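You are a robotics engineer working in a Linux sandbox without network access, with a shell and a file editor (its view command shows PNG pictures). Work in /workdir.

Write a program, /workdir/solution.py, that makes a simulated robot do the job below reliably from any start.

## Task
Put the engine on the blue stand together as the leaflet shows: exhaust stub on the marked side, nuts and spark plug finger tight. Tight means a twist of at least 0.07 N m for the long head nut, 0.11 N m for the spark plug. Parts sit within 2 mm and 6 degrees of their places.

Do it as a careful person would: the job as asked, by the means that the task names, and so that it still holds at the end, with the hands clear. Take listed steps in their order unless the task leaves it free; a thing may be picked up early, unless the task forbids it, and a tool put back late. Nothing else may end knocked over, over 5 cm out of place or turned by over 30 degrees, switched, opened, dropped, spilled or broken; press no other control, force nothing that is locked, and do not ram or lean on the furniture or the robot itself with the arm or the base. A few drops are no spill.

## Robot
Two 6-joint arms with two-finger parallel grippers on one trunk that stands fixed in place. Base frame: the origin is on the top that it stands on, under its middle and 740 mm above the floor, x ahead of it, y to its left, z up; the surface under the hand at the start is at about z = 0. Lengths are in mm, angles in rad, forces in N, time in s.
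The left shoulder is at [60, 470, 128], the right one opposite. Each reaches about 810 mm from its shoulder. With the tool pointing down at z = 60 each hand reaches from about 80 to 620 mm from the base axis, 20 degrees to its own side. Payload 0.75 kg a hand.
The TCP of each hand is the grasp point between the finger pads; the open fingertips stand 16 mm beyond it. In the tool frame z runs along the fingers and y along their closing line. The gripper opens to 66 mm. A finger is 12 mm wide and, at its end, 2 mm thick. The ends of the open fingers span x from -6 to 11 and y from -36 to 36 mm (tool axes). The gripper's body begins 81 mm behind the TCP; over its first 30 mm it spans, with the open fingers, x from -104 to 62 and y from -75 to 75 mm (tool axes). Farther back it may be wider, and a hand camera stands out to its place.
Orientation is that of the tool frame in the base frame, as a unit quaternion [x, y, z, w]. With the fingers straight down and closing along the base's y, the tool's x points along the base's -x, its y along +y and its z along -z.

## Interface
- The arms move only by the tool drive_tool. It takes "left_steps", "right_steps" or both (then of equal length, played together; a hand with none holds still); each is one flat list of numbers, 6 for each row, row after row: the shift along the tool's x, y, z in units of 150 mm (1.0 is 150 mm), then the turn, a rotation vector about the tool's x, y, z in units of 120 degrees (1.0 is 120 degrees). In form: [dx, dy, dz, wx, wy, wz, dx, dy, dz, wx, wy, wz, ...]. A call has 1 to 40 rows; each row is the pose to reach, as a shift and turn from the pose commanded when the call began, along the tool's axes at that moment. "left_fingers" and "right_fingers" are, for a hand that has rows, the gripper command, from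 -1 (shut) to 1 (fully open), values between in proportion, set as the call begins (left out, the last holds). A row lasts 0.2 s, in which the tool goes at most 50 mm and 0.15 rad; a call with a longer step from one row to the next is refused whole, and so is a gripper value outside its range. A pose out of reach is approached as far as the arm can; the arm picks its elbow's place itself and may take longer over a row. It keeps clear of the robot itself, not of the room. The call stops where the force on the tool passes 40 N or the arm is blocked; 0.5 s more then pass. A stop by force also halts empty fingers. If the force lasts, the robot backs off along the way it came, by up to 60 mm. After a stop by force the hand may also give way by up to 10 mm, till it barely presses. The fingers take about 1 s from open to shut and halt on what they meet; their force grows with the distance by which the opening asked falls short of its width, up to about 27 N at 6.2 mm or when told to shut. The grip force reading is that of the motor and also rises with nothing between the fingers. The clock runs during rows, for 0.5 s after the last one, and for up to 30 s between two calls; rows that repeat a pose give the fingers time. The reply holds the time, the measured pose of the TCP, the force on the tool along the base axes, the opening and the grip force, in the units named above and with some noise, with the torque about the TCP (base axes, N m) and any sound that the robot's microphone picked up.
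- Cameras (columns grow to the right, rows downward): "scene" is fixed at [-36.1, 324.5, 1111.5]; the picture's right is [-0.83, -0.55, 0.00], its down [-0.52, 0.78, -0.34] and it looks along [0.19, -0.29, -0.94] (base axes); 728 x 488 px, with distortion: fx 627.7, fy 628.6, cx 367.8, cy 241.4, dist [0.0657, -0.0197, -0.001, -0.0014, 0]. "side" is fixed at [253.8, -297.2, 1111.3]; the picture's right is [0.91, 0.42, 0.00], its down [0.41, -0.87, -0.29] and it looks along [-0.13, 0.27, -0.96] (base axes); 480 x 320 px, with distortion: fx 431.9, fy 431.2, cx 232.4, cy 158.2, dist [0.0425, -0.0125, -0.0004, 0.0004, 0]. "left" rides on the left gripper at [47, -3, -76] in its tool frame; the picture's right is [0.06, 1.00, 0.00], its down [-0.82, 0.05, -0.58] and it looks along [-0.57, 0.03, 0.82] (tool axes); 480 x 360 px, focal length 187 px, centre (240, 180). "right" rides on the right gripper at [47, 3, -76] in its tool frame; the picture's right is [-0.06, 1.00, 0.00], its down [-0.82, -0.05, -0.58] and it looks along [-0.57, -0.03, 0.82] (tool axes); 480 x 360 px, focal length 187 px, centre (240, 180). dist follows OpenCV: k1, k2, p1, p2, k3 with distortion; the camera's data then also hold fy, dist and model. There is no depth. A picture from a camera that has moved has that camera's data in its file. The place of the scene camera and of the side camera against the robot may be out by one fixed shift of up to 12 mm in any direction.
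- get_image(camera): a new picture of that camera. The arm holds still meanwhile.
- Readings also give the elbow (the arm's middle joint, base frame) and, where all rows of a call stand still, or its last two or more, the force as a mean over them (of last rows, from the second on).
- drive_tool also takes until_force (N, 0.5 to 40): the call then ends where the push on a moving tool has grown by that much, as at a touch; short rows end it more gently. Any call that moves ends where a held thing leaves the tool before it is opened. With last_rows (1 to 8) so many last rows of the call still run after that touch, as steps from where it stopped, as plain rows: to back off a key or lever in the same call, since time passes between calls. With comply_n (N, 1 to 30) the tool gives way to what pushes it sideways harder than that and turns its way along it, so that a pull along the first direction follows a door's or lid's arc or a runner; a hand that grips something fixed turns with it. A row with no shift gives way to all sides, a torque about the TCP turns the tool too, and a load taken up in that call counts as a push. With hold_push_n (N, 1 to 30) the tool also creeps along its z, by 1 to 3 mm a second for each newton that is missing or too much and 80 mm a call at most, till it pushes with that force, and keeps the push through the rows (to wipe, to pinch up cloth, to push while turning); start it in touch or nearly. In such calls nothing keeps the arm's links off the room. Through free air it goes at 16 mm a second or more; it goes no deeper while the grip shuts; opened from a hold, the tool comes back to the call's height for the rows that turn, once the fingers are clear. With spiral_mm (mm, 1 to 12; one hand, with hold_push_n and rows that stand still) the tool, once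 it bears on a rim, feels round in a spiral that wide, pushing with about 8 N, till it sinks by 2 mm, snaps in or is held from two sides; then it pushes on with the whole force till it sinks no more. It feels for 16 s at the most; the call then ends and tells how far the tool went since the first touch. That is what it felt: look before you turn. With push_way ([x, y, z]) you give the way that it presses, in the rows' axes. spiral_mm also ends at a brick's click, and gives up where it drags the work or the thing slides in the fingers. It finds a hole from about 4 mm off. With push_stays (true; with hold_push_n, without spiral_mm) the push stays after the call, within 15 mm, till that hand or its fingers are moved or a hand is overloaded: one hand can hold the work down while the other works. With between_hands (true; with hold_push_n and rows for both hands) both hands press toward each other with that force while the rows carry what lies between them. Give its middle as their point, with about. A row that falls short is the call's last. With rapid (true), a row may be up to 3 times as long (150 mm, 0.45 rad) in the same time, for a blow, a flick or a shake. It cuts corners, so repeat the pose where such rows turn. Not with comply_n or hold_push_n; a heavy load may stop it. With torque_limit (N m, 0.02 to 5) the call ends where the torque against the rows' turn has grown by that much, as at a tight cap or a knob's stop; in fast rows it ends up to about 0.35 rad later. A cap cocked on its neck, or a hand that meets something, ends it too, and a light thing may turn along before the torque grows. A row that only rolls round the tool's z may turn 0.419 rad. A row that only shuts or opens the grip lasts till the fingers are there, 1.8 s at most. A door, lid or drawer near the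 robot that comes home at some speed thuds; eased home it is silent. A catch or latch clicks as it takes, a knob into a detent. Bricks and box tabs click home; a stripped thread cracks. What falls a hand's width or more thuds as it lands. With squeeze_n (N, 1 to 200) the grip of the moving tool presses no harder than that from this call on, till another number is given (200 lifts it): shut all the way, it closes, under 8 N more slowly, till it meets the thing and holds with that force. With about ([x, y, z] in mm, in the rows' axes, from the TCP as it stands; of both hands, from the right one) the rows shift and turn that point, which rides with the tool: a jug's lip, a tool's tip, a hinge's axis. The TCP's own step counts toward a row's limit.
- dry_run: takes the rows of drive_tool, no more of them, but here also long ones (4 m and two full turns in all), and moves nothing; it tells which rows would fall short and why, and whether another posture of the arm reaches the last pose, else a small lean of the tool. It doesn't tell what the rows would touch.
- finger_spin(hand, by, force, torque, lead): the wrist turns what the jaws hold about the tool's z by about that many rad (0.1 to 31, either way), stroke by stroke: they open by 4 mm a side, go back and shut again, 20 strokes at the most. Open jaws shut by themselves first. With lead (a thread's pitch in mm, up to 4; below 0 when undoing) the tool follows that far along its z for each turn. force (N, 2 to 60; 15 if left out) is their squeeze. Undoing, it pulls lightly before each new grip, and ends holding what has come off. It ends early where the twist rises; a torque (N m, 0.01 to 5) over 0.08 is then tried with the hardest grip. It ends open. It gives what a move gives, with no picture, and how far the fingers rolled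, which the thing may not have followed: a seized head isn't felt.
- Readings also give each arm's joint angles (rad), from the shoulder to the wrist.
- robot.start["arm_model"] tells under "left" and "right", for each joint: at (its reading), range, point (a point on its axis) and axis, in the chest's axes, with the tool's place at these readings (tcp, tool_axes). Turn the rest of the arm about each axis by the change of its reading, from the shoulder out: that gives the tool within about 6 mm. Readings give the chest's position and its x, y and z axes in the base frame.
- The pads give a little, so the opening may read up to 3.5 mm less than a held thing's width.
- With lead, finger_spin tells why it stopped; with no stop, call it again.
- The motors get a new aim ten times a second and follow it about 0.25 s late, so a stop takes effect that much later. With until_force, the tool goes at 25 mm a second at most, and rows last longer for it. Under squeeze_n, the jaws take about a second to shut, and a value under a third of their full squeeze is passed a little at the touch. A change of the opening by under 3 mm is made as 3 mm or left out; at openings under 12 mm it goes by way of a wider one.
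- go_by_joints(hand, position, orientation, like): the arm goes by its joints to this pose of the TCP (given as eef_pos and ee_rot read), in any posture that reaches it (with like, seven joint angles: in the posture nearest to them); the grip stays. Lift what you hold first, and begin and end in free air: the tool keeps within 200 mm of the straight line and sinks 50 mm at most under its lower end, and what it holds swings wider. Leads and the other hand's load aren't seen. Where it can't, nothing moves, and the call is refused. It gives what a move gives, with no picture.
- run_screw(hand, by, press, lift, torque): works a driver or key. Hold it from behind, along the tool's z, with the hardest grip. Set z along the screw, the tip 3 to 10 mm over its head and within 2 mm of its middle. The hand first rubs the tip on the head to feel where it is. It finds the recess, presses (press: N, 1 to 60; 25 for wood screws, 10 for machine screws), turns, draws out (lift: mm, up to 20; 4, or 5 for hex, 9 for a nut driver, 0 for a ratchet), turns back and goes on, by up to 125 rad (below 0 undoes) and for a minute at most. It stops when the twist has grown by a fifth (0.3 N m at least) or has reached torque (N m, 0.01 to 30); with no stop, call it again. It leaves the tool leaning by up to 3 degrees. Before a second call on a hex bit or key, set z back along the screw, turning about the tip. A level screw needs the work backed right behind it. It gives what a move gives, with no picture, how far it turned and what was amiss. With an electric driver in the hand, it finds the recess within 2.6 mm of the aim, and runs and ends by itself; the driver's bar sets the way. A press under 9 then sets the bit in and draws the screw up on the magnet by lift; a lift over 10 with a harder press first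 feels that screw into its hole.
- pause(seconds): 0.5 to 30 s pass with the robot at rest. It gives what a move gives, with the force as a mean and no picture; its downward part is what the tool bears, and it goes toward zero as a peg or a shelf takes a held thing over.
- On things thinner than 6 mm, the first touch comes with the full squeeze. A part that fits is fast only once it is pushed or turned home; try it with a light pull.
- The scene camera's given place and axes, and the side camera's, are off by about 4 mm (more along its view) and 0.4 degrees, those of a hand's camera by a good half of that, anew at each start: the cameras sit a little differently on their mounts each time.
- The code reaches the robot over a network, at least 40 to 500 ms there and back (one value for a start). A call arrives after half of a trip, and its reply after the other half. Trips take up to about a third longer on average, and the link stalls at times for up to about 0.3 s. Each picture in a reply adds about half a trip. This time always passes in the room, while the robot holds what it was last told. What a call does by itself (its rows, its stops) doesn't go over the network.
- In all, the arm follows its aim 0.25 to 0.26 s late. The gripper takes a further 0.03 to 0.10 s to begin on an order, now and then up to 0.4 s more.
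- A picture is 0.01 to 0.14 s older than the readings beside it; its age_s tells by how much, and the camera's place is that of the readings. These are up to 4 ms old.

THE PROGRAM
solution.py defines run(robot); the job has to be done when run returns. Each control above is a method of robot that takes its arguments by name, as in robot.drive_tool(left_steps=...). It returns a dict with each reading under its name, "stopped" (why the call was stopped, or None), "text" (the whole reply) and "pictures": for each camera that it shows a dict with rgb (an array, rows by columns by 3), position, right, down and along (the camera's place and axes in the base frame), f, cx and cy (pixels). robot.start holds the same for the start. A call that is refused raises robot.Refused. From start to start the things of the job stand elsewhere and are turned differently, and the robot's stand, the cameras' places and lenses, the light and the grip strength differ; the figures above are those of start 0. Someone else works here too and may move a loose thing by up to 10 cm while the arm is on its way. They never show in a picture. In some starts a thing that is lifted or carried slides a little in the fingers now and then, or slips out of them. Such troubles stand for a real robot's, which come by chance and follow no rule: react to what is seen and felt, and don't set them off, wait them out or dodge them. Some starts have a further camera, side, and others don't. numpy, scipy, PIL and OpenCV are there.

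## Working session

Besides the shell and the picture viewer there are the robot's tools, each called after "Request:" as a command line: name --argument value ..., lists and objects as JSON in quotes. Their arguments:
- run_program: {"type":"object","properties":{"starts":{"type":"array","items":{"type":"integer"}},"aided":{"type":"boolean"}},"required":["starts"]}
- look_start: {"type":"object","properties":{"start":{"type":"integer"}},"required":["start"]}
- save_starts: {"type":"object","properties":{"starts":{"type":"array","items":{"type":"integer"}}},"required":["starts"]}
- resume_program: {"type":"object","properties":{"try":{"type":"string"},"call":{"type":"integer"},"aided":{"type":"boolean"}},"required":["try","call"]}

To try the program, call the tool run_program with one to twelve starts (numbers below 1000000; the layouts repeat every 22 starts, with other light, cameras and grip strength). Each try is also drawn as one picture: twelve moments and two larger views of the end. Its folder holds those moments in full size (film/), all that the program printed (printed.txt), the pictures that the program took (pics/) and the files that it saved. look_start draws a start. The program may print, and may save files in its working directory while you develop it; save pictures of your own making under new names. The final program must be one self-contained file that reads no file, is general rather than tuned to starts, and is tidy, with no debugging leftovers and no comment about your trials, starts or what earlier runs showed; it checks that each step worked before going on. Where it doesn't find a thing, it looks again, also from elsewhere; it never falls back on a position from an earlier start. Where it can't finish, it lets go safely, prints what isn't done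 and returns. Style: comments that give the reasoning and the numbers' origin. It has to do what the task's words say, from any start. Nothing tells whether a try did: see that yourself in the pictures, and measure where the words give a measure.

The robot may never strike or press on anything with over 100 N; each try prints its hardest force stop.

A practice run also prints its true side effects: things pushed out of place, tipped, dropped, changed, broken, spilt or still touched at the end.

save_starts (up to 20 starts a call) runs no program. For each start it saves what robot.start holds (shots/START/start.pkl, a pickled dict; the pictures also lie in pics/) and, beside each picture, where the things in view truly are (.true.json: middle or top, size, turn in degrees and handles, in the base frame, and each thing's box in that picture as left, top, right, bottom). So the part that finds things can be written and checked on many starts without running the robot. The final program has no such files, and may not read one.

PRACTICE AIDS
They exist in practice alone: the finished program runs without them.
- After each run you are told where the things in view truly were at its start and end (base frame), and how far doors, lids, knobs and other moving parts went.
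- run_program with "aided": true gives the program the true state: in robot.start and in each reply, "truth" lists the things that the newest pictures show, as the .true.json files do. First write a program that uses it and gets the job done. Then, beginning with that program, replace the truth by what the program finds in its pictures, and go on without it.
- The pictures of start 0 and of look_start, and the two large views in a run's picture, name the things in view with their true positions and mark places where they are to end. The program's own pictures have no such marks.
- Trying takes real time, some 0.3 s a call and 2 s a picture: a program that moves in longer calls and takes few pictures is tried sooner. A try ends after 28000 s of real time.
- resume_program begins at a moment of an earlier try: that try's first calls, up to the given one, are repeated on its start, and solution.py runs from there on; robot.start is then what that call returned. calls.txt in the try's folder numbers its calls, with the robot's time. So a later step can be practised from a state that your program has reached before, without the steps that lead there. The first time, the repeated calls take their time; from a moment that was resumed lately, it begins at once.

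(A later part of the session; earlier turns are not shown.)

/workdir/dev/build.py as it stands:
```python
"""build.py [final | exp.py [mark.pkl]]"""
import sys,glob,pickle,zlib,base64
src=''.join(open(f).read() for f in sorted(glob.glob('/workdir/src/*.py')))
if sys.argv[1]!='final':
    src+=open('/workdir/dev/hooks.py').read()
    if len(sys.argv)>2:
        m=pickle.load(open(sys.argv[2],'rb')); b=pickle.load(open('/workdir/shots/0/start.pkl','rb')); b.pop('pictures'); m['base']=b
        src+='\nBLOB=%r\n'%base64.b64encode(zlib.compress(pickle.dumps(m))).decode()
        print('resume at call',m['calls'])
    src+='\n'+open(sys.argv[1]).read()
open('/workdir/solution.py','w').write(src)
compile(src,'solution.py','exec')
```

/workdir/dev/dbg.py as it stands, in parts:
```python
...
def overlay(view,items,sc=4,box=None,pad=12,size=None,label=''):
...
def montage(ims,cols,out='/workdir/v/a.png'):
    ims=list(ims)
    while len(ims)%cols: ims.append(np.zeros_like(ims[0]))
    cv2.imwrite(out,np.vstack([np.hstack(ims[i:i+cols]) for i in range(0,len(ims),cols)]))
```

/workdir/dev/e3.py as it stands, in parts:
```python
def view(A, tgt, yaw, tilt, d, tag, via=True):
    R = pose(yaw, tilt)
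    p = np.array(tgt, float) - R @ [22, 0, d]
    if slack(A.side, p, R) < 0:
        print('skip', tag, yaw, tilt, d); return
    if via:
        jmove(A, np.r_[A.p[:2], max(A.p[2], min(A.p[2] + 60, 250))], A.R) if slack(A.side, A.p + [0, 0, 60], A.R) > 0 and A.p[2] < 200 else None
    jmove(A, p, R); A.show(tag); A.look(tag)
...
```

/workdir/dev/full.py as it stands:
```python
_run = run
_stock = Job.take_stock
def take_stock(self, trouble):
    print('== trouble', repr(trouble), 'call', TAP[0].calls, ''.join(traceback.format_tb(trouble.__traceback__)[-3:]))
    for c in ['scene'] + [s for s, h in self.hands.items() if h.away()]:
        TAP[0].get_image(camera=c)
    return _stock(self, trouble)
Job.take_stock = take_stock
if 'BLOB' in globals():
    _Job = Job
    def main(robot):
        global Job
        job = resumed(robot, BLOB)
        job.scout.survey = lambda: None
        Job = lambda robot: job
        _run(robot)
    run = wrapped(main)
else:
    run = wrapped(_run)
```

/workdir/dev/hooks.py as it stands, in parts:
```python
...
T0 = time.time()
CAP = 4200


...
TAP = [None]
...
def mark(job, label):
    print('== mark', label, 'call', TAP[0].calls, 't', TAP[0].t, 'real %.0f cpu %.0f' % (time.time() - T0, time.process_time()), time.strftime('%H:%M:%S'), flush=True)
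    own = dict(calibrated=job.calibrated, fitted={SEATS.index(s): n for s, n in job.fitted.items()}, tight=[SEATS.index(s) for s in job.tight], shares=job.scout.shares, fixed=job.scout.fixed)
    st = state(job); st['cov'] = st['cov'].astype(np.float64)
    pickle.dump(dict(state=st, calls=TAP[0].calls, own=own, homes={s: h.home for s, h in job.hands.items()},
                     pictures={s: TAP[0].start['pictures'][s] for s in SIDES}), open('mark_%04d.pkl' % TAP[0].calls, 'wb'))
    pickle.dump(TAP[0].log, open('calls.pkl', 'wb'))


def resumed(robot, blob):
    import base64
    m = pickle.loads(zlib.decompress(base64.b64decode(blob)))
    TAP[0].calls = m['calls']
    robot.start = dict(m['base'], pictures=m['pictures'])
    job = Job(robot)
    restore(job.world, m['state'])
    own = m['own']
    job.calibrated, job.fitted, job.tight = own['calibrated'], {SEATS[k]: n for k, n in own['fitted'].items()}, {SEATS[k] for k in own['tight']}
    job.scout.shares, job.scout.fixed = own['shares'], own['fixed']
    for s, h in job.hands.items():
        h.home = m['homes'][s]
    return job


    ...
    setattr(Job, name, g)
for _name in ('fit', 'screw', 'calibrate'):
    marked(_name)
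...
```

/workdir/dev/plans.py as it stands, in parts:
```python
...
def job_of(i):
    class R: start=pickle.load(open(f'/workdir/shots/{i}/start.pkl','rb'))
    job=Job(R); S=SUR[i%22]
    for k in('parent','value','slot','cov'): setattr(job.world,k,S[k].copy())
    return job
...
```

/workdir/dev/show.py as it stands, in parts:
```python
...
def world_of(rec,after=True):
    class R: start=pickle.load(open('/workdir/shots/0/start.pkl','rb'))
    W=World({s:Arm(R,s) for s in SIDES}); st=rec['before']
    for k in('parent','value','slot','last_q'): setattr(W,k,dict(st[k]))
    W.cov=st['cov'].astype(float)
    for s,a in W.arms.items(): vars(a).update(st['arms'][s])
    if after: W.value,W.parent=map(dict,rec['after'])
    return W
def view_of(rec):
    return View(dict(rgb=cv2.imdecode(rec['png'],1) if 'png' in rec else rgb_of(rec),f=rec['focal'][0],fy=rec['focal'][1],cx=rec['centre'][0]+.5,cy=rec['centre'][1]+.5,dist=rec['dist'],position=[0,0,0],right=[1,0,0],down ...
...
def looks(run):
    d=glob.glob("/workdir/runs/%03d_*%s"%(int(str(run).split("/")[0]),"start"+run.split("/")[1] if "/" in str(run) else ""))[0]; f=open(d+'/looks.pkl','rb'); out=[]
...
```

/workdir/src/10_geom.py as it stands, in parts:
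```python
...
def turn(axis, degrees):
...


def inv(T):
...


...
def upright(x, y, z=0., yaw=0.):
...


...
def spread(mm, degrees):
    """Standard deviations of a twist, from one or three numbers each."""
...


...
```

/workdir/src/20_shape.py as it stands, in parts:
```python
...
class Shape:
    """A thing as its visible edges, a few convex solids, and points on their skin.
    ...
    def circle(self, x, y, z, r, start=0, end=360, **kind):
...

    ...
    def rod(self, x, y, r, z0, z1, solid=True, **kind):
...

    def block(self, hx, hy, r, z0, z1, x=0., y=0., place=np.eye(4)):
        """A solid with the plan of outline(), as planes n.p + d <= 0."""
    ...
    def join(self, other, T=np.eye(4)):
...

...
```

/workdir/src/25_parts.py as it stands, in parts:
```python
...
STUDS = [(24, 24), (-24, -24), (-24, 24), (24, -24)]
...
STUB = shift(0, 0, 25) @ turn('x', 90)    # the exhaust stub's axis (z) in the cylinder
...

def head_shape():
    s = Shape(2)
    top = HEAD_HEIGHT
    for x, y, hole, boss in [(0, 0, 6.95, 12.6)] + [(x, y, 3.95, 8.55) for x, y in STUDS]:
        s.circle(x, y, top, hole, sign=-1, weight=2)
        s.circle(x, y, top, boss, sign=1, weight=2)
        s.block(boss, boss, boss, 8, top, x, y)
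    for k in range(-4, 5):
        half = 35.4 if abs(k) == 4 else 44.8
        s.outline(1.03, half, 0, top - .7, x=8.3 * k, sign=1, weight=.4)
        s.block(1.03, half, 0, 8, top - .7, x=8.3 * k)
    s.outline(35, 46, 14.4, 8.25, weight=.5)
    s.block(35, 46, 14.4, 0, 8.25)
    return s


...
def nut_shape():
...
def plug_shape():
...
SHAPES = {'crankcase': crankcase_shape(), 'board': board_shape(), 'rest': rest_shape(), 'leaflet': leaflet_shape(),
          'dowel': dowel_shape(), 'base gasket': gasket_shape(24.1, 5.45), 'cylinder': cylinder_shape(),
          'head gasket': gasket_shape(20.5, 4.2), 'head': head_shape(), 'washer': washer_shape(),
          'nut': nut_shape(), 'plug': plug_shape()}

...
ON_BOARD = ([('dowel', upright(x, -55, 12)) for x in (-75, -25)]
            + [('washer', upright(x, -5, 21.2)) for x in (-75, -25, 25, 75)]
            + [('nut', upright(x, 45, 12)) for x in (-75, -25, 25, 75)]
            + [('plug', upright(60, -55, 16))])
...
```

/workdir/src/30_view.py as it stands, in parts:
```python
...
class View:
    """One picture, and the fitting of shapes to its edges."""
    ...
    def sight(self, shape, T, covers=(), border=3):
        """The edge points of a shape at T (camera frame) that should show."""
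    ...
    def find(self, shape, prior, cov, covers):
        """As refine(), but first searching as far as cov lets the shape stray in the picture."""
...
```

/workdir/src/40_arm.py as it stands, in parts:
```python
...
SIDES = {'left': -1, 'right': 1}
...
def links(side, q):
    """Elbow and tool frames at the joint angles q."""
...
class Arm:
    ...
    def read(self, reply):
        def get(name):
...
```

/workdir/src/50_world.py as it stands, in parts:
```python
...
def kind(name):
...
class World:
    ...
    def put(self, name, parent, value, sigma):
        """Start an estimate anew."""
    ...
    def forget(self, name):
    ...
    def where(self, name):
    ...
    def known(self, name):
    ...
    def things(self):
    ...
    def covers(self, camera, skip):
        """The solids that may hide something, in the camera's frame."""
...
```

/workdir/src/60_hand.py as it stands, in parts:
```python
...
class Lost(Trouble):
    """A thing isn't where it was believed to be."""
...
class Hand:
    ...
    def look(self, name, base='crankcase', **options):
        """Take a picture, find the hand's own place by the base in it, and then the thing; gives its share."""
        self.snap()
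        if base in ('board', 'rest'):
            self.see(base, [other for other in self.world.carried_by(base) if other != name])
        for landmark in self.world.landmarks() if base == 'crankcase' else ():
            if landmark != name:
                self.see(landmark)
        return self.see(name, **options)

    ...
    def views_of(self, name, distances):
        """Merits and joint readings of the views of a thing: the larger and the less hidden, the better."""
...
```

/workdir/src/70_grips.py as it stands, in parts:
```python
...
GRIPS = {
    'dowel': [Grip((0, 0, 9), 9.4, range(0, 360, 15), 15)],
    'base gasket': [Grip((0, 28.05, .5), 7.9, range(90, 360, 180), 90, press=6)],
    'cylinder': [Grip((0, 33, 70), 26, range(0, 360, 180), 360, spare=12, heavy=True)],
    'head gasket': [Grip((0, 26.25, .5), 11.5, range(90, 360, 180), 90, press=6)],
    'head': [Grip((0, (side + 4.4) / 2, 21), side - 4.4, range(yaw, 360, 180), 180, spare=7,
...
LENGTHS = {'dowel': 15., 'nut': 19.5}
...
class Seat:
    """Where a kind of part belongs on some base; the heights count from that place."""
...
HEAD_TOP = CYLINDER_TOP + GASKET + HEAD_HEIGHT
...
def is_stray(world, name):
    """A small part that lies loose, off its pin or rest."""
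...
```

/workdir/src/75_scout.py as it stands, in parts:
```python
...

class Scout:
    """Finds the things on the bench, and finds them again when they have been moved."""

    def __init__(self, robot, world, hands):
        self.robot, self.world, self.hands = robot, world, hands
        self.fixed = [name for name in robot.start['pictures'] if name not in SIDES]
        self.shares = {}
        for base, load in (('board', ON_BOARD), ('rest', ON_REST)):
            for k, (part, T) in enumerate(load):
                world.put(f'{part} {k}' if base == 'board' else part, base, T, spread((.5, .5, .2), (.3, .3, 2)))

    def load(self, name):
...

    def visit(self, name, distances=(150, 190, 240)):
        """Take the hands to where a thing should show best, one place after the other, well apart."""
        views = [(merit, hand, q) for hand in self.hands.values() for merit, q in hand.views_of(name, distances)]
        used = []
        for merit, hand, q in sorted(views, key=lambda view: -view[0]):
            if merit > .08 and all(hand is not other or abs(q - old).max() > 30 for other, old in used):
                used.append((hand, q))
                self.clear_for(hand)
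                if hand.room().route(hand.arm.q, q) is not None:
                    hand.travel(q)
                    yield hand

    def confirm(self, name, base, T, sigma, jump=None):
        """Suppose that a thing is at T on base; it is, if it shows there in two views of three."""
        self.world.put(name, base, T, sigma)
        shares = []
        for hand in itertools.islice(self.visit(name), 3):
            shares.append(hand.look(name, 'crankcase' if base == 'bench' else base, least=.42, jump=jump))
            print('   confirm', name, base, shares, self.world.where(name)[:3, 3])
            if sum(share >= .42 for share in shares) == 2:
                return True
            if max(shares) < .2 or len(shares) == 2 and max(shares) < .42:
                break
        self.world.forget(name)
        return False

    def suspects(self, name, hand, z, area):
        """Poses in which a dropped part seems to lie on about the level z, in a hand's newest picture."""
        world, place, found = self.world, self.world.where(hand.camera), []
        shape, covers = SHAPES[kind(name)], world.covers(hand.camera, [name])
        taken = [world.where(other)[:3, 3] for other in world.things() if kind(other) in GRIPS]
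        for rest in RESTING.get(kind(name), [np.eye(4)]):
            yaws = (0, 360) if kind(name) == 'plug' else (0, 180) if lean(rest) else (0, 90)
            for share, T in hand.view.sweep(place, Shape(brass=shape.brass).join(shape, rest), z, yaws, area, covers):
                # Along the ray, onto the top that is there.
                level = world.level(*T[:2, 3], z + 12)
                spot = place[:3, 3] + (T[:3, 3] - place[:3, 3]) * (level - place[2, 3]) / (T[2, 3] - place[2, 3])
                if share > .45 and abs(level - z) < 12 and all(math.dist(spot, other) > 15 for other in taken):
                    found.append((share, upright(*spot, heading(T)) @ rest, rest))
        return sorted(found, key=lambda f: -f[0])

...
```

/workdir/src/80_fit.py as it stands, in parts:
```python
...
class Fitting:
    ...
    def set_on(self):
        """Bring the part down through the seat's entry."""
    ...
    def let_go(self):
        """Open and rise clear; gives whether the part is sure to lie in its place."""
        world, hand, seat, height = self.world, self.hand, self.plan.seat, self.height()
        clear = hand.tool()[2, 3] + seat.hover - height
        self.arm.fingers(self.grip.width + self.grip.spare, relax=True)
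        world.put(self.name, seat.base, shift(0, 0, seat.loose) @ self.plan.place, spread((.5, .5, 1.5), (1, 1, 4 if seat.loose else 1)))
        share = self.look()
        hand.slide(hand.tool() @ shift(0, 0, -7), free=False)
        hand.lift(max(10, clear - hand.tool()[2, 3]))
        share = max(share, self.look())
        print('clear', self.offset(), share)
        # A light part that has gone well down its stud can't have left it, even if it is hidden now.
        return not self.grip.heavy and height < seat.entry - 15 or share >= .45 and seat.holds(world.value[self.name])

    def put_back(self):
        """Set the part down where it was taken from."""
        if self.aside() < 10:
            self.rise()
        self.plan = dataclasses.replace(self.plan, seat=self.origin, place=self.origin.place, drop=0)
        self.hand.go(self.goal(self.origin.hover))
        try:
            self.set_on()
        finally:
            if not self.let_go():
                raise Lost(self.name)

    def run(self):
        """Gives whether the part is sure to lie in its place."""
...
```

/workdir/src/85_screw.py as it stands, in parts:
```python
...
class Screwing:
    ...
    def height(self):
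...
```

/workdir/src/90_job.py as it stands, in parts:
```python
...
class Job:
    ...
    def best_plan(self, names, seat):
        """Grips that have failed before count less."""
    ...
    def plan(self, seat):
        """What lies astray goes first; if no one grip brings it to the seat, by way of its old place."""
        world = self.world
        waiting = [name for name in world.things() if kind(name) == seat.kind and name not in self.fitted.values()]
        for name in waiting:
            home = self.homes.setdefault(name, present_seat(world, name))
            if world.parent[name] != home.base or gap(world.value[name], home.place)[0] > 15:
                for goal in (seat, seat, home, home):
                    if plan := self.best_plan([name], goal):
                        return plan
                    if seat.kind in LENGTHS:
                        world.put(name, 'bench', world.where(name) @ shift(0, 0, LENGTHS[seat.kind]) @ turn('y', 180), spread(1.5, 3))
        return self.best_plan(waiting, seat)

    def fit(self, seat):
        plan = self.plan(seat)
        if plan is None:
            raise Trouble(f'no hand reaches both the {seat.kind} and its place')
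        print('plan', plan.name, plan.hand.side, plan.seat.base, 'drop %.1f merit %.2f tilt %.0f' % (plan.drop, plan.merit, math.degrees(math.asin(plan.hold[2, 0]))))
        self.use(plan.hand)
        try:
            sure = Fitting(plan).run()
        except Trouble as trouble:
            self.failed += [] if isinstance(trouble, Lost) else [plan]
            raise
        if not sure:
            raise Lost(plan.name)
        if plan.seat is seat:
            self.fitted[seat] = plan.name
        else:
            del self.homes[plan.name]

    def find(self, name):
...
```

```bash
cd /workdir; cat dev/log.sh; cat dev/show.py; cat dev/plans.py | head -40; python3 - <<'E'
import json,glob
for i in range(22):
    t=json.load(open(glob.glob(f'shots/{i}/pics/*scene.true.json')[0] if glob.glob(f'shots/{i}/pics/*scene.true.json') else glob.glob(f'shots/{i}/*scene*.true.json')[0]))
    th=t if isinstance(t,list) else t.get('things',t)
    print(i,[ (x['name'],[round(v) for v in x.get('middle',x.get('top'))][:2],x.get('turn')) for x in th if 'cylinder' in x['name']][:2])
E
```

```text
#!/bin/bash
# log.sh RUN/START from to : log lines between two calls, without landmark looks (ALL=1 keeps them)
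r=${1%/*}; s=${1#*/}; f=$(printf "/workdir/runs/%03d_start%s/printed.txt" $((10#$r)) $s)
awk -v a=$2 -v b=$3 '{ if (match($0,/^ +#[0-9]+/)) { n=substr($0,RSTART,RLENGTH); gsub(/[ #]/,"",n); c=n+0 } if (c>=a && c<=b) print }' $f | { [ -n "$ALL" ] && cat || grep -v "see . \(crankcase\|cylinder 0.00\|head 0.[5-9]\|board+ 0.[5-9]\|rest+* 0.[5-9]\|leaflet\)"; } | grep -v '^ *\(File\|~\|\^\|raise\|return\|action\)' | sed 's/  */ /g; s/\[ /[/g; s/ \]/]/g; s/; the commanded pose is now the measured one//' | { [ -n "$DQ" ] && cat || sed 's/ dq \[[^]]*\]//'; } | cut -c1-${W:-150}
"""show.py run call call ... : overlays of the looks"""
from dbg import *
globals().update(load('1','2','3','4','5'))
def world_of(rec,after=True):
    class R: start=pickle.load(open('/workdir/shots/0/start.pkl','rb'))
    W=World({s:Arm(R,s) for s in SIDES}); st=rec['before']
    for k in('parent','value','slot','last_q'): setattr(W,k,dict(st[k]))
    W.cov=st['cov'].astype(float)
    for s,a in W.arms.items(): vars(a).update(st['arms'][s])
    if after: W.value,W.parent=map(dict,rec['after'])
    return W
def view_of(rec):
    return View(dict(rgb=cv2.imdecode(rec['png'],1) if 'png' in rec else rgb_of(rec),f=rec['focal'][0],fy=rec['focal'][1],cx=rec['centre'][0]+.5,cy=rec['centre'][1]+.5,dist=rec['dist'],position=[0,0,0],right=[1,0,0],down=[0,1,0],along=[0,0,1]))
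def rgb_of(rec):
    cam=rec['camera'].split()[0]
    fs=sorted(glob.glob('%s/pics/*_%s.png'%(rec['dir'],cam)),key=lambda f:int(os.path.basename(f).split('_')[0]))
    for f in sorted(fs,key=lambda f:abs(int(os.path.basename(f).split('_')[0])-rec['call'])):
        if f not in SUMS: SUMS[f]=int(cv2.imread(f).sum())
        if SUMS[f]==rec['sum']: return cv2.imread(f)[:,:,::-1].copy()
    return np.full((360,480,3),100,np.uint8)
SUMS={}
def looks(run):
    d=glob.glob("/workdir/runs/%03d_*%s"%(int(str(run).split("/")[0]),"start"+run.split("/")[1] if "/" in str(run) else ""))[0]; f=open(d+'/looks.pkl','rb'); out=[]
    while True:
        try: r=pickle.load(f)
        except EOFError: return out
        if isinstance(r,list): return r
        r['dir']=d; out.append(r)
if __name__=='__main__':
    L=looks(sys.argv[1]); ims=[]; box=eval(os.environ.get('BOX','(140,40,340,240)')); size=int(os.environ.get('SZ',480)); raw=os.environ.get('RAW')
    for rec in L:
        if len(sys.argv)==2 or str(rec['call']) in sys.argv[2:]:
            W=world_of(rec); v=view_of(rec); c=rec['camera']
            items=[(W.shape(n,o),inv(W.where(c))@W.where(n),W.covers(c,[n]+o)) for n,o,s in rec['seen'] if W.parent.get(n,1)]
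            lab='%d '%rec['call']+' '.join('%s %.2f'%(n[:5],s) for n,o,s in rec['seen'][1:])
            if raw!='only': ims.append(overlay(v,items,box=box,size=size,label=lab))
            if raw: ims.append(overlay(v,[],box=box,size=size,label=lab))
    montage(ims,min(len(ims),1920//size))
from dbg import *
import time,io,contextlib
globals().update(load())
SUR=pickle.load(open('/workdir/dev/surveys.pkl','rb'))
def job_of(i):
    class R: start=pickle.load(open(f'/workdir/shots/{i}/start.pkl','rb'))
    job=Job(R); S=SUR[i%22]
    for k in('parent','value','slot','cov'): setattr(job.world,k,S[k].copy())
    return job
if __name__=='__main__':
  for i in map(int,sys.argv[1:]):
    t0=time.process_time(); job=job_of(i)
    W=job.world; line='%2d '%i+' '.join('MISSING '+n for n in STANDING if not W.known(n))
    for step in STEPS:
        for seat in step:
            waiting=[n for n in W.things() if kind(n)==seat.kind and W.parent[n]!='crankcase']
            P=max((p for h in job.hands.values() for n in waiting for g in GRIPS[seat.kind] for p in Planner(h,n,seat,g).plans()),key=lambda p:p.merit,default=None)
            if P is None: line+=' |%s NONE'%seat.kind[:6]; n=waiting[0]; W.put(n,'crankcase',seat.place,spread(1,1)); job.fitted[seat]=n; continue
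            line+=' |%s %s %.1f t%.0f d%.0f'%(seat.kind[:1],P.hand.side[0],P.merit,math.degrees(math.asin(P.hold[2,0])),P.drop)
            W.put(P.name,'crankcase',shift(0,0,seat.loose)@P.place,spread(1,1)); job.fitted[seat]=P.name
            if seat.kind=='dowel':
                bv=P.hand.best_views(P.name); line+=' v%d'%len(bv)
        for seat in step:
            if seat.kind in THREADS:
                try:
                    s=Screwing(W,job.hands.values(),job.fitted[seat],seat); line+=' |S %s %.0f %d'%(s.hand.side[0],lean(s.slant),s.last-s.first)
                except Trouble: line+=' |S NONE'
                W.put(job.fitted[seat],'crankcase',seat.place,spread(1,1))
    print(line,'%.0fs'%(time.process_time()-t0),flush=True)Traceback (most recent call last):
  File "<stdin>", line 5, in <module>
TypeError: 'NoneType' object is not iterable
```

```bash
cd /workdir; ls shots/1 shots/1/pics; head -c 900 shots/1/pics/*scene.true.json; echo; cat dev/dbg.py; cd dev; python3 - <<'E'
import pickle,numpy as np,math
S=pickle.load(open('surveys.pkl','rb'))
for i in range(22):
    s=S[i]; T=s['value']['cylinder']; H=s['value']['head']; C=s['value']['crankcase']
    print(i,T[:2,3].round(),round(math.degrees(math.atan2(T[1,0],T[0,0]))),'head',H[:2,3].round(),round(math.degrees(math.atan2(H[1,0],H[0,0]))),'eng',C[:2,3].round())
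E
```

```text
shots/1:
pics
start.pkl

shots/1/pics:
000_left.json
000_left.png
000_left.true.json
000_right.json
000_right.png
000_right.true.json
000_scene.json
000_scene.png
000_scene.true.json
000_side.json
000_side.png
000_side.true.json
{"time_s": 0.0, "things": [{"name": "dowel sleeve", "centre": [-5.0, -169.0, 20.0], "size": [10.0, 10.0, 15.0], "yaw": -71.0, "tilt": 0, "foot_top_z": [12.0, 27.0], "box": [394, 388, 400, 399]}, {"name": "dowel sleeve", "centre": [12.0, -216.0, 20.0], "size": [10.0, 10.0, 15.0], "yaw": -71.0, "tilt": 0, "foot_top_z": [12.0, 27.0], "box": [425, 389, 432, 400]}, {"name": "base gasket", "centre": [76.0, 259.0, 22.0], "size": [64.0, 64.0, 1.0], "yaw": -107.0, "tilt": 0, "foot_top_z": [21.0, 22.0], "box": [165, 272, 213, 306]}, {"name": "cylinder", "centre": [208.0, 195.0, 39.0], "size": [70.0, 102.0, 78.0], "yaw": -75.0, "tilt": 0, "foot_top_z": [0.0, 78.0], "box": [230, 212, 276, 273]}, {"name": "head gasket", "centre": [45.0, 160.0, 22.0], "size": [64.0, 64.0, 1.0], "yaw": -107.0, "tilt": 0, "foot_top_z": [21.0, 22.0], "box": [204, 297, 254, 333]}, {"name": "cylinder head", "centre": [242.
import pickle,glob,os,sys
def load(*names):
    g={}
    for f in sorted(glob.glob('/workdir/src/*.py')):
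        if not names or any(os.path.basename(f).startswith(n) for n in names): exec(compile(open(f).read(),f,'exec'),g)
    return g
import numpy as np,cv2
def overlay(view,items,sc=4,box=None,pad=12,size=None,label=''):
    pts=[view.sight(s,T,c)[1] for s,T,c in items]
    al=np.vstack(pts) if len(pts) and sum(map(len,pts)) else np.array([[150,0],[330,200]])
    if box is None:
        lo,hi=al.min(0)-pad,al.max(0)+pad; c=(lo+hi)/2; h=(hi-lo).max()/2
        box=(c[0]-h,c[1]-h,c[0]+h,c[1]+h)
    if size: sc=size/(box[2]-box[0])
    M=np.array([[sc,0,-box[0]*sc],[0,sc,-box[1]*sc]],float)
    im=cv2.warpAffine(np.ascontiguousarray(view.rgb[:,:,::-1]),M,(int(round((box[2]-box[0])*sc)),int(round((box[3]-box[1])*sc))),flags=cv2.INTER_CUBIC)
    for k,p in enumerate(pts):
        for u in p@M[:,:2].T+M[:,2]: cv2.circle(im,(int(u[0]*16),int(u[1]*16)),14,[(0,0,255),(0,255,0),(255,255,0),(255,0,255)][k%4],-1,cv2.LINE_AA,4)
    cv2.putText(im,str(label),(4,16),0,.5,(0,255,255),1,cv2.LINE_AA)
    return im
def montage(ims,cols,out='/workdir/v/a.png'):
    ims=list(ims)
    while len(ims)%cols: ims.append(np.zeros_like(ims[0]))
    cv2.imwrite(out,np.vstack([np.hstack(ims[i:i+cols]) for i in range(0,len(ims),cols)]))
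0 [278. 130.] -79 head [200. 371.] -98 eng [194.  15.]
1 [215. 208.] -75 head [245. 387.] -91 eng [203.  32.]
2 [192. 189.] -65 head [219. 316.] -125 eng [193.  13.]
3 [184. 216.] -91 head [170. 318.] -109 eng [190.  15.]
4 [201. 236.] -68 head [235. 391.] -115 eng [196.  27.]
5 [215. 242.] -61 head [253. 385.] -94 eng [195.  26.]
6 [216. 220.] -60 head [240. 382.] -110 eng [190.  26.]
7 [232. 213.] -58 head [243. 345.] -82 eng [198.  11.]
8 [238. 216.] -93 head [187. 367.] -122 eng [192.  12.]
9 [266. 209.] -68 head [209. 345.] -67 eng [191.  16.]
10 [245. 252.] -55 head [204. 374.] -87 eng [194.  29.]
11 [287. 261.] -88 head [227. 404.] -88 eng [205.  21.]
12 [258. 252.] -85 head [243. 371.] -67 eng [198.  34.]
13 [193. 221.] -76 head [203. 355.] -83 eng [189.  18.]
14 [202. 140.] -113 head [181. 265.] -89 eng [195. -21.]
15 [202. 236.] -67 head [271. 342.] -95 eng [203.  22.]
16 [201. 135.] -57 head [256. 285.] -99 eng [209. -76.]
17 [213. 232.] -102 head [191. 333.] -89 eng [208.  15.]
18 [212. 149.] -88 head [276. 256.] -70 eng [203. -78.]
19 [160. 188.] -82 head [191. 300.] -96 eng [141. -27.]
20 [202. 259.] -91 head [224. 394.] -104 eng [207.  20.]
21 [256. 155.] -56 head [241. 318.] -108 eng [196.  20.]
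```

```bash
cd /workdir/dev; cat > s1.py <<'E'
from show import *
def stub_shape():
    s=Shape(1.5)
    s.circle(0,0,56,9.5); s.circle(0,0,56,7); s.rod(0,0,9.5,36,56,solid=False)
    return Shape().join(s,STUB)
S=stub_shape(); c=[]
for run in ('27/10','27/13','27/17','27/21','27/18'):
    L=looks(run); best=[]
    for rec in L:
        if rec['camera'].split()[0] not in SIDES or 'after' not in rec: continue
        W=world_of(rec)
        if not W.known('cylinder'): continue
        v=View(dict(rgb=np.zeros((360,480,3),np.uint8),f=187,cx=240,cy=180,position=[0,0,0],right=[1,0,0],down=[0,1,0],along=[0,0,1]))
        T=inv(W.where(rec['camera']))@W.where('cylinder')
        cov=W.covers(rec['camera'],[])
        n=v.sight(S,T,cov)[4].sum()/S.edges[:,8].sum()
        best.append((n*150/T[2,3] if T[2,3]>0 else 0,rec))
    best.sort(key=lambda b:-b[0]); c+=[best[0],best[6]]
ims=[]
for m,rec in c:
    W=world_of(rec); v=view_of(rec); T=inv(W.where(rec['camera']))@W.where('cylinder')
    ims.append(overlay(v,[(S,T,W.covers(rec['camera'],[]))],size=380,pad=25,label='%d %.2f'%(rec['call'],m)))
montage(ims,5)
E
python3 s1.py
```

```text
(no output)
```

View /workdir/v/a.png

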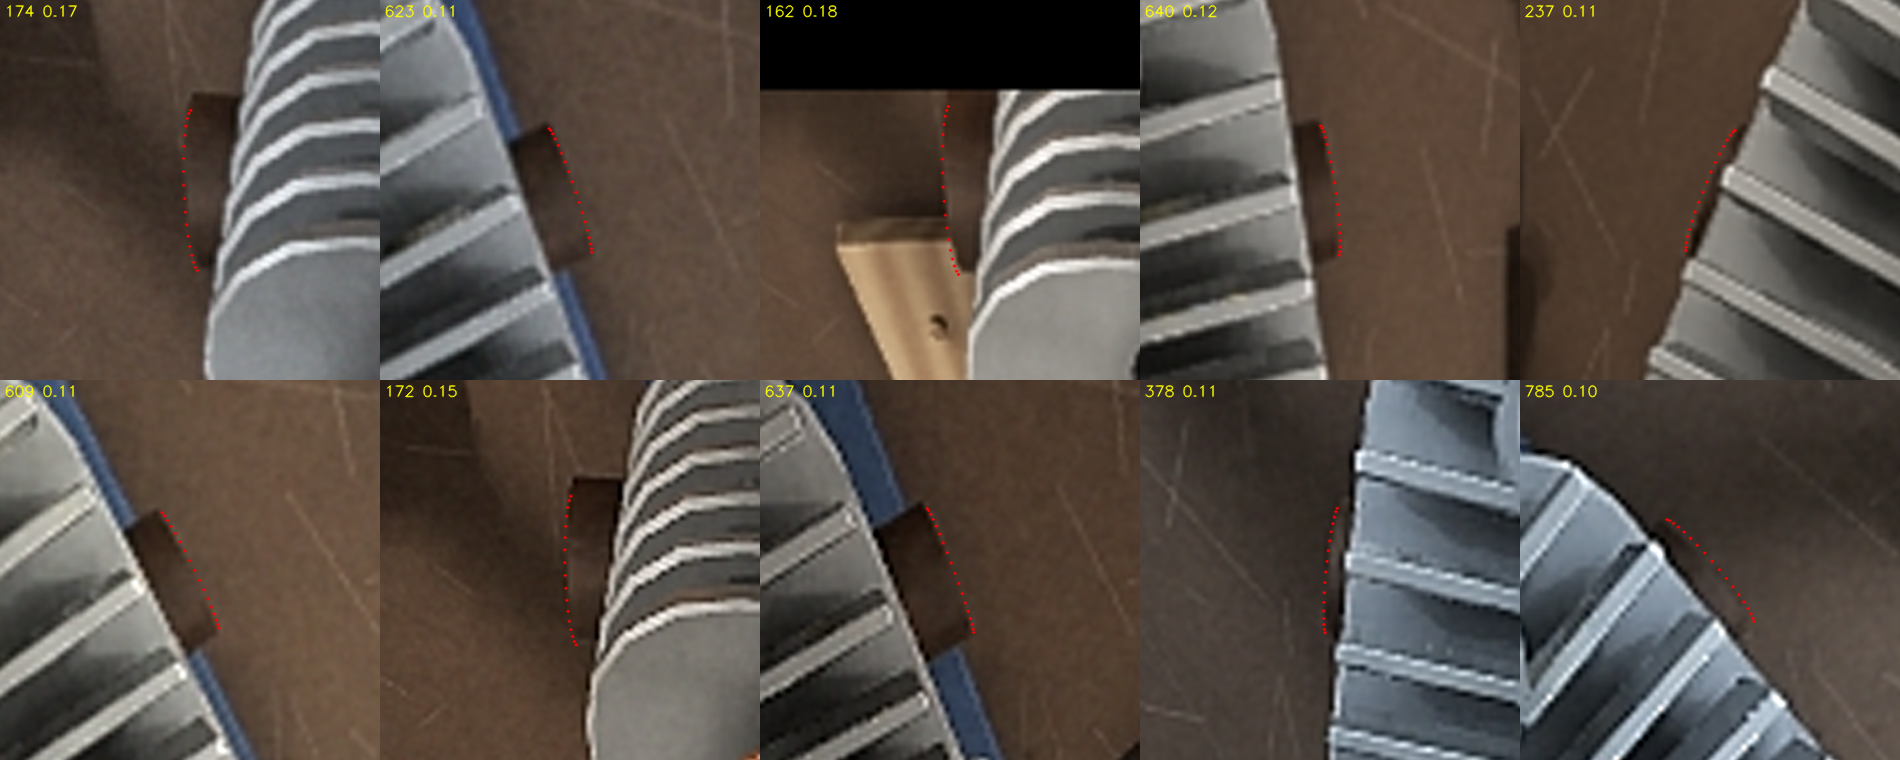

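```bash
cd /workdir/dev; cat > s2.py <<'E'
from show import *
def stub_shape():
    s=Shape(1.5)
    s.circle(0,0,56,9.5); s.rod(0,0,9.5,40,56,solid=False); s.block(9.5,9.5,9.5,28,56)
    return s
S=stub_shape()
blank=View(dict(rgb=np.zeros((360,480,3),np.uint8),f=187,cx=240,cy=180,position=[0,0,0],right=[1,0,0],down=[0,1,0],along=[0,0,1]))
for run in ('27/10','27/13','27/17','27/21','27/18','27/34','27/28','27/20'):
    L=looks(run); out={0:[],180:[]}; wa={0:[],1:[]}
    for rec in L[::3]:
        if rec['camera'].split()[0] not in SIDES or 'after' not in rec: continue
        W=world_of(rec); cam=rec['camera']
        if not W.known('cylinder') or W.parent['cylinder'] in SIDES: continue
        v=None; cov=W.covers(cam,[])
        for e in (0,180):
            T=inv(W.where(cam))@W.where('cylinder')@turn('z',e)@STUB
            n=len(blank.sight(S,T,cov)[0])
            if n>=14 and T[2,3]<260 and len(out[e])<12:
                v=v or view_of(rec); out[e].append(round(v.find(S,T,np.diag(spread(.6,.5)**2),cov)[1],2))
        if W.parent.get('head')=='crankcase':
            for x,y in STUDS:
                P=W.where('crankcase')@upright(x,y,HEAD_TOP)
                near=[n for n in W.things() if kind(n) in('washer','nut') and math.dist(W.where(n)[:2,3],P[:2,3])<12]
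                if any(kind(n)=='nut' or W.parent[n] in SIDES for n in near): continue
                T=inv(W.where(cam))@P; cv=W.covers(cam,near); Ws=SHAPES['washer']
                if len(blank.sight(Ws,T,cv)[0])>30 and T[2,3]<220 and len(wa[bool(near)])<14:
                    v=v or view_of(rec); t,s,_=v.find(Ws,T,np.diag(spread((.7,.7,1.5),1)**2),cv); wa[bool(near)].append((round(s,2),round((inv(T)@t)[2,3],1)))
    print(run,'stub',sorted(out[0]),'none',sorted(out[180]))
    print('   washer',sorted(s for s,z in wa[1]),'\n   empty',sorted(wa[0]))
E
time python3 s2.py 2>&1 | sed 's/np.float64//g; s/[()]//g; s/0\././g'
```

```text
Traceback most recent call last:
  File "/workdir/dev/s2.py", line 22, in <module>
    P=W.where'crankcase'@uprightx,y,HEAD_TOP
                                       ^^^^^^^^
NameError: name 'HEAD_TOP' is not defined. Did you mean: 'STUD_TOP'?
real	0m1.681s
user	0m1.713s
sys	0m0.128s
```

```bash
cd /workdir/dev; sed -i "s/^globals().update(load('1','2','3','4','5'))/globals().update(load())/" show.py; time python3 s2.py 2>&1 | sed 's/np.float64//g; s/[()]//g; s/0\././g'
```

```text
27/10 stub [.53, .58, .58, .65, .66, .72, .72, .75, .77, .81, .86, .91] none [.07, .09, .11, .12, .17]
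   washer [.64, .66, .78, .8, .81, .85, .86, .87, .87, .9, .92, .93, .96, .97] 
   empty [.19, .2, .2, .1, .29, -.8, .3, -.2, .32, -.3, .33, -.2, .33, .0, .33, 1.8, .39, 1.0]
27/13 stub [.48, .56, .6, .65, .66, .73, .79, .81, .82, .82, .86, .97] none [.03, .05, .08, .27, .33]
   washer [.6, .63, .64, .68, .69, .71, .75, .77, .79, .8, .82, .86, .86, .87] 
   empty [.25, -.1, .29, -.2, .29, .1, .31, .1, .31, .2, .31, .6, .32, .9, .34, -.2, .36, .2, .37, 1.2]
27/17 stub [.58, .61, .64, .67, .68, .76, .77, .79, .8, .82, .85, .86] none [.06, .07, .15, .18, .18]
   washer [.6, .73, .78, .79, .81, .83, .83, .86, .92, .94, .94] 
   empty [.29, 1.1, .33, .4, .4, .7]
27/21 stub [.42, .58, .62, .65, .67, .69, .86, .86, .88, .89, .92, .93] none [.01, .03, .04, .06, .07, .11, .14, .14, .21, .35, .39]
   washer [.59, .63, .64, .69, .73, .74, .74, .75, .79, .82, .82, .83, .84, .85] 
   empty [.21, .2, .23, .4, .24, -.4, .28, .3]
27/18 stub [.08, .28, .35, .38, .64, .7, .84, .95, .95] none [.04, .04, .06, .08, .08, .1, .1, .12, .13, .16, .17, .26]
   washer [.66, .69, .7, .78, .8, .83, .83, .83, .86, .9, .91, .95, .98, .98] 
   empty [.22, -.5, .27, -.7, .32, -.3, .35, .2, .35, .4, .36, 1.0, .37, -.7, .37, 1.3, .38, .1, .38, .4, .39, -.2, .41, -.6, .47, -.9]
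27/34 stub [.61, .61, .63, .66, .74, .78, .84, .84, .85, .85, .88, .92] none [.02]
   washer [.61, .65, .65, .71, .71, .75, .77, .84, .84, .86, .88, .92, .93, .99] 
   empty [.25, .2, .31, -.4, .31, -.4, .31, .1, .32, -.0, .32, .4, .35, -.2, .35, .7, .38, .2]
27/28 stub [.34, .57, .67, .68, .69, .76, .76, .77, .78, .83, .86, .86] none [.03, .06, .08, .11, .11, .17]
   washer [.61, .68, .68, .69, .71, .77, .79, .8, .82, .82, .88, .89, .9, .92] 
   empty [.26, -.5, .29, .1, .29, 1.1, .3, -1.1, .3, -.3, .36, .3, .37, .6, .38, .9, .39, -1.0]
27/20 stub [.41, .45, .5, .55, .62, .67, .68, .72, .76, .77, .85, .86] none [.01, .02, .05, .06, .07, .09, .09, .09, .09, .1, .1, .17]
   washer [.61, .68, .73, .73, .77, .77, .8, .83, .83, .84, .84, .88, .96, .98] 
   empty [.21, -.3, .25, -1.8, .31, .5, .32, .3, .33, -.8, .34, .7, .38, -.8, .45, -.9, .46, 1.3]
real	0m45.450s
user	0m43.009s
sys	0m1.983s
```

```bash
cd /workdir; python3 - <<'E'
import re
def sub(f,a,b,n=1):
    s=open(f).read(); assert s.count(a)>=1,(f,a); assert n!=1 or s.count(a)==1,(f,a,s.count(a)); open(f,'w').write(s.replace(a,b))
sub('src/25_parts.py','''def head_shape():''','''def stub_shape():
    """The end of the exhaust stub, which stands out from under the cylinder's fins."""
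    s = Shape(1.5)
    s.circle(0, 0, 56, 9.5)
    s.rod(0, 0, 9.5, 40, 56)
    return s


def head_shape():''')
sub('src/25_parts.py',"""'nut': nut_shape(), 'plug': plug_shape()}""","""'nut': nut_shape(), 'plug': plug_shape(), 'stub': stub_shape()}""")
sub('src/60_hand.py',"if base in ('board', 'rest'):","if base not in ('crankcase', 'bench'):")
sub('src/75_scout.py','''

class Scout:''','''

def enough(name):
    """The share of a part's edges that proves it in a near view. An empty boss has rings much like a washer's."""
    return .53 if kind(name) == 'washer' else .43


class Scout:''')
sub('src/75_scout.py','''least=.42, jump=jump))''','''least=enough(name), jump=jump))''')
sub('src/75_scout.py','''            if sum(share >= .42 for share in shares) == 2:
                return True
            if max(shares) < .2 or len(shares) == 2 and max(shares) < .42:''','''            if sum(share >= enough(name) for share in shares) == 2:
                return True
            if max(shares) < .2 or len(shares) == 2 and max(shares) < enough(name):''')
sub('src/75_scout.py','''    def suspects(self''','''    def orient(self):
        """From afar the cylinder looks the same both ways round, so look for the stub at one end, then at the other."""
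        world, best = self.world, [0., 0.]
        for end in (0, 1):
            world.put('stub', 'cylinder', STUB, spread(.5, .5))
            for hand in itertools.islice(self.visit('stub'), 3):
                best[end] = max(best[end], hand.look('stub', 'cylinder'))
                print('   stub', end, best)
                # The bare bench beside the fins reaches 0.4.
                if best[end] > .55:
                    break
            world.forget('stub')
            if best[end] > max(.55 * (1 - end), best[1 - end]):
                return
            world.put('cylinder', 'bench', world.where('cylinder') @ turn('z', 180), spread((4, 4, .5), (.2, .2, 3)))

    def suspects(self''')
sub('src/80_fit.py','or share >= .45 and','or share >= enough(self.name) and')
sub('src/80_fit.py','''        try:
            self.set_on()
        finally:
            if not self.let_go():
                raise Lost(self.name)
''','''        with contextlib.suppress(Trouble):
            self.set_on()
        if not self.let_go():
            raise Lost(self.name)
''')
sub('src/90_job.py','''                for goal in (seat, seat, home, home):
                    if plan := self.best_plan([name], goal):
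                        return plan
                    if seat.kind in LENGTHS:
''','''                for goal in (seat, seat, home, home):
                    if plan := self.best_plan([name], goal):
                        return plan
                    if seat.kind in LENGTHS and is_stray(world, name):
''')
sub('src/90_job.py','''            self.fitted[seat] = plan.name
        else:
            del self.homes[plan.name]
''','''            self.fitted[seat] = plan.name
''')
sub('src/90_job.py','''    def fit(self, seat):
        plan''','''    def fit(self, seat):
        if seat.kind == 'cylinder' and self.world.parent['cylinder'] == 'bench':
            self.scout.orient()
        plan''')
# hooks
sub('dev/hooks.py','''CAP = 4200
''','''CAP = 5400
_print = print
LOG = []
def print(*a, **k):
    if not LOG:
        LOG.append(open('log.txt', 'a'))
    _print(*a, file=LOG[0], flush=True)
    if a and str(a[0]).startswith(('Could', 'Not done', 'The engine', 'Traceback', 'calls')):
        _print('#%d' % TAP[0].calls, *a)
''')
sub('dev/hooks.py','''        vars(a).update(st['arms'][s])
''','''        old = dict(st['arms'][s])
        if old['doubt'].shape != (18, 18):
            old = {k: old[k] for k in ('q', 'aim', 'way', 'width', 'sag', 'friction')}
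        vars(a).update(old)
''')
sub('dev/hooks.py','''shares=job.scout.shares, fixed=job.scout.fixed)''','''shares=job.scout.shares, fixed=job.scout.fixed,
               lost=job.lost, old={n: dataclasses.astuple(h) for n, h in job.homes.items()})''')
sub('dev/hooks.py','''    for s, h in job.hands.items():
        h.home''','''    w = job.world
    job.lost = own.get('lost') or {n: w.where('crankcase')[:2, 3] + 1 for n, p in w.parent.items() if p is None and kind(n) in GRIPS}
    job.homes = {n: Seat(*h) for n, h in own.get('old', {}).items()}
    for k, (part, T) in enumerate(ON_BOARD):
        job.homes.setdefault(f'{part} {k}', Seat(part, 'board', T, 30 + 7.5 * (part == 'plug'), 5 + 7.5 * (part == 'plug'), 0))
    for s, h in job.hands.items():
        h.home''')
sub('dev/hooks.py',"for _name in ('fit', 'screw', 'calibrate'):","for _name in ('fit', 'screw', 'calibrate', 'find'):")
sub('dev/log.sh','/printed.txt" $((10#$r)) $s)','/log.txt" $((10#$r)) $s); [ -f $f ] || f=${f/log.txt/printed.txt}')
E
grep -n "== mark\|== trouble" runs/027_start15/printed.txt | tail -8; ls runs/027_start15 | tail -8; python3 - <<'E'
import pickle
m=pickle.load(open('/workdir/runs/027_start15/mark_0690.pkl','rb'))
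print(m['state']['parent'],m['own']['fitted'],m['own']['tight'],m['state']['arms']['left'].keys())
E
```

```text
1227:== mark screw nut 13 call 670 t 1226.6 real 2225 cpu 231 15:02:32
1264:== trouble Lost('the nut is not where it was') call 686   File "solution.py", line 1797, in screw
1274:== mark fit nut 13 call 690 t 1257.0 real 2271 cpu 234 15:03:18
1276:== trouble Trouble('no hand reaches both the nut and its place') call 690   File "solution.py", line 1828, in work
1285:== mark fit nut 13 call 693 t 1258.8 real 2275 cpu 234 15:03:23
1287:== trouble Trouble('no hand reaches both the nut and its place') call 693   File "solution.py", line 1828, in work
1296:== mark fit nut 13 call 696 t 1260.7 real 2280 cpu 234 15:03:28
1298:== trouble Trouble('no hand reaches both the nut and its place') call 696   File "solution.py", line 1828, in work
mark_0599.pkl
mark_0670.pkl
mark_0690.pkl
mark_0693.pkl
mark_0696.pkl
pics
printed.txt
solution.py
{'left offset': None, 'left play': None, 'left camera': 'left', 'right offset': None, 'right play': None, 'right camera': 'right', 'dowel 0': 'crankcase', 'dowel 1': 'crankcase', 'washer 2': 'crankcase', 'washer 3': 'crankcase', 'washer 4': 'crankcase', 'washer 5': 'crankcase', 'nut 6': 'crankcase', 'nut 7': 'crankcase', 'nut 8': 'crankcase', 'nut 9': None, 'plug 10': 'board', 'base gasket': 'crankcase', 'head gasket': 'crankcase', 'scene camera': 'bench', 'side camera': 'bench', 'crankcase': 'bench', 'board': 'bench', 'rest': 'bench', 'cylinder': 'crankcase', 'head': 'crankcase', 'leaflet': 'bench'} {0: 'dowel 1', 1: 'dowel 0', 2: 'base gasket', 3: 'cylinder', 4: 'head gasket', 5: 'head', 6: 'washer 2', 7: 'washer 3', 8: 'washer 4', 9: 'washer 5', 10: 'nut 6', 11: 'nut 7', 12: 'nut 8'} [11, 10, 12] dict_keys(['side', 'stopped', 'q', 'width',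 'force', 'twist', 'sag', 'friction', 'doubt', 'way', 'unsure', 'aim'])
```

```bash
cd /workdir; cat > dev/ed.py <<'E'
def sub(f,a,b,n=1):
    f='/workdir/'+f
    s=open(f).read(); assert s.count(a)>=1,(f,a); assert n!=1 or s.count(a)==1,(f,a,s.count(a)); open(f,'w').write(s.replace(a,b))
E
cd dev; python3 - <<'E'
from ed import sub
sub('src/75_scout.py','''    def visit(self, name, distances=(150, 190, 240)):
        """Take the hands to where a thing should show best, one place after the other, well apart."""
        views = [(merit, hand, q) for hand in self.hands.values() for merit, q in hand.views_of(name, distances)]
''','''    def visit(self, name, distances=(150, 190, 240), over=0.):
        """Take the hands to where a thing should show best, one place after the other, well apart and over a height."""
        views = [(merit, hand, q) for hand in self.hands.values() for merit, q in hand.views_of(name, distances)
                 if links(hand.side, q)[1][2, 3] > over]
''')
sub('src/75_scout.py',"self.visit('stub'), 3)","self.visit('stub', over=125), 3)")
E
cat off2.py; cat > s3.py <<'E'
from plans import *
for i in range(22):
    job=job_of(i); W=job.world; out=[]
    for e in (0,180):
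        W.put('cylinder','bench',W.where('cylinder')@turn('z',e),spread(1,1)); W.put('stub','cylinder',STUB,spread(.5,.5))
        v=sorted([(m,h.side[0],q) for h in job.hands.values() for m,q in h.views_of('stub',(150,190,240)) if links(h.side,q)[1][2,3]>125],key=lambda v:-v[0])
        out.append([(round(float(m),2),s,int(links('left' if s=='l' else 'right',q)[1][2,3])) for m,s,q in v[:2]]+[sum(m>.08 for m,_,_ in v)])
    print(i,out)
E
time python3 s3.py
```

```text
# blind run through the whole flow: every look succeeds (or fails at random), parts are where believed
from off import *
import off,random
g=off.g; random.seed(int(sys.argv[2]) if len(sys.argv)>2 else 0); P=float(sys.argv[3]) if len(sys.argv)>3 else 0
real=g['World'].see
def see(self,view,camera,name,others=(),**kw):
    if g['TAP'][0].calls==0: return real(self,view,camera,name,others,**kw)
    return .1 if random.random()<P and g["TAP"][0].calls>30 and name not in STANDING else .8
g['World'].see=see
F=g['Fitting']; take=F.take; CUR=[0]
def t(self): CUR[0]=self.grip.width-1; return take(self)
F.take=t
dt=Fake.drive_tool
def drive_tool(s,**kw):
    for h in SIDES:
        if kw.get(h+'_fingers')==-1: kw[h+'_fingers']=CUR[0]/33-1
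    r=dt(s,**kw) if not any(h+'_steps' in kw and not np.reshape(kw[h+'_steps'],(-1,6))[:,:5].any() and np.any(kw[h+'_steps']) for h in SIDES) else roll(s,**kw)
    return r
def roll(s,**kw):
    for h in SIDES:
        if h+'_steps' in kw:
            a=kw[h+'_steps'][-1]*120; s.cmd[h]=s.cmd[h]@turn('z',a); T=links(h,joints(h,s.cmd[h])+np.array([0,.7,.5,0,0,0]))[1]
            s.r[h+'_eef_pos']=T[:3,3]; s.r[h+'_ee_rot']=Rotation.from_matrix(T[:3,:3]).as_quat()
    return dict(s.r,text='')
Fake.drive_tool=drive_tool
g['Screwing'].tighten=lambda self:(self.centre(pad=3.5),.2)[1]
os.makedirs('/tmp/off',exist_ok=True); os.chdir('/tmp/off'); g['run'](Fake(int(sys.argv[1])))
0 [[(0.14, 'l', 137), (0.14, 'l', 137), np.int64(36)], [(0.36, 'l', 131), (0.34, 'l', 131), np.int64(73)]]
1 [[(0.14, 'l', 136), (0.13, 'l', 136), np.int64(47)], [(0.36, 'l', 130), (0.34, 'l', 130), np.int64(77)]]
2 [[(0.13, 'l', 133), (0.13, 'l', 140), np.int64(27)], [(0.37, 'l', 133), (0.37, 'l', 133), np.int64(79)]]
3 [[(0.14, 'l', 133), (0.13, 'l', 140), np.int64(33)], [(0.36, 'l', 133), (0.36, 'l', 133), np.int64(81)]]
4 [[(0.14, 'l', 131), (0.13, 'l', 139), np.int64(47)], [(0.37, 'l', 131), (0.36, 'l', 131), np.int64(81)]]
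5 [[(0.14, 'l', 139), (0.13, 'l', 128), np.int64(54)], [(0.37, 'l', 133), (0.36, 'l', 133), np.int64(87)]]
6 [[(0.13, 'l', 138), (0.13, 'l', 126), np.int64(46)], [(0.37, 'l', 133), (0.36, 'l', 133), np.int64(88)]]
7 [[(0.14, 'l', 138), (0.13, 'l', 129), np.int64(54)], [(0.35, 'l', 131), (0.33, 'l', 138), np.int64(77)]]
8 [[(0.35, 'l', 135), (0.27, 'l', 175), np.int64(63)], [(0.31, 'l', 142), (0.31, 'l', 142), np.int64(68)]]
9 [[(0.34, 'l', 135), (0.33, 'l', 135), np.int64(50)], [(0.14, 'l', 134), (0.14, 'l', 134), np.int64(35)]]
10 [[(0.33, 'l', 136), (0.32, 'l', 136), np.int64(62)], [(0.37, 'l', 129), (0.36, 'l', 129), np.int64(81)]]
11 [[(0.37, 'l', 130), (0.35, 'l', 137), np.int64(85)], [(0.31, 'l', 137), (0.3, 'l', 137), np.int64(58)]]
12 [[(0.34, 'l', 136), (0.34, 'l', 136), np.int64(70)], [(0.31, 'l', 136), (0.31, 'l', 136), np.int64(69)]]
13 [[(0.13, 'l', 138), (0.13, 'l', 132), np.int64(37)], [(0.36, 'l', 132), (0.34, 'l', 132), np.int64(75)]]
14 [[(0.35, 'l', 131), (0.28, 'l', 147), np.int64(42)], [(0.36, 'l', 131), (0.36, 'l', 131), np.int64(76)]]
15 [[(0.14, 'l', 132), (0.13, 'l', 139), np.int64(48)], [(0.37, 'l', 132), (0.36, 'l', 132), np.int64(92)]]
16 [[(0.13, 'l', 130), (0.13, 'l', 130), np.int64(29)], [(0.38, 'l', 133), (0.37, 'l', 133), np.int64(93)]]
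17 [[(0.36, 'l', 129), (0.34, 'l', 135), np.int64(54)], [(0.31, 'l', 135), (0.3, 'l', 135), np.int64(53)]]
18 [[(0.14, 'l', 129), (0.13, 'l', 134), np.int64(31)], [(0.36, 'l', 129), (0.36, 'l', 129), np.int64(75)]]
19 [[(0.13, 'l', 134), (0.13, 'l', 132), np.int64(15)], [(0.36, 'l', 134), (0.34, 'l', 134), np.int64(75)]]
20 [[(0.14, 'l', 138), (0.14, 'l', 132), np.int64(56)], [(0.31, 'l', 138), (0.31, 'l', 138), np.int64(69)]]
21 [[(0.14, 'l', 137), (0.13, 'l', 137), np.int64(26)], [(0.37, 'l', 131), (0.37, 'l', 131), np.int64(76)]]
real	0m36.145s
user	0m32.332s
sys	0m0.166s
```

```bash
cd /workdir
python3 dev/build.py dev/full.py; cd dev; timeout 550 python3 off2.py 4 2>&1 | tail -4; cd ..; python3 dev/build.py dev/full.py runs/027_start15/mark_0690.pkl
```

```text
#773 The engine is together.
#773 calls 773 robot s 0.0 real s 65 cpu 64 rss 222
resume at call 690
```

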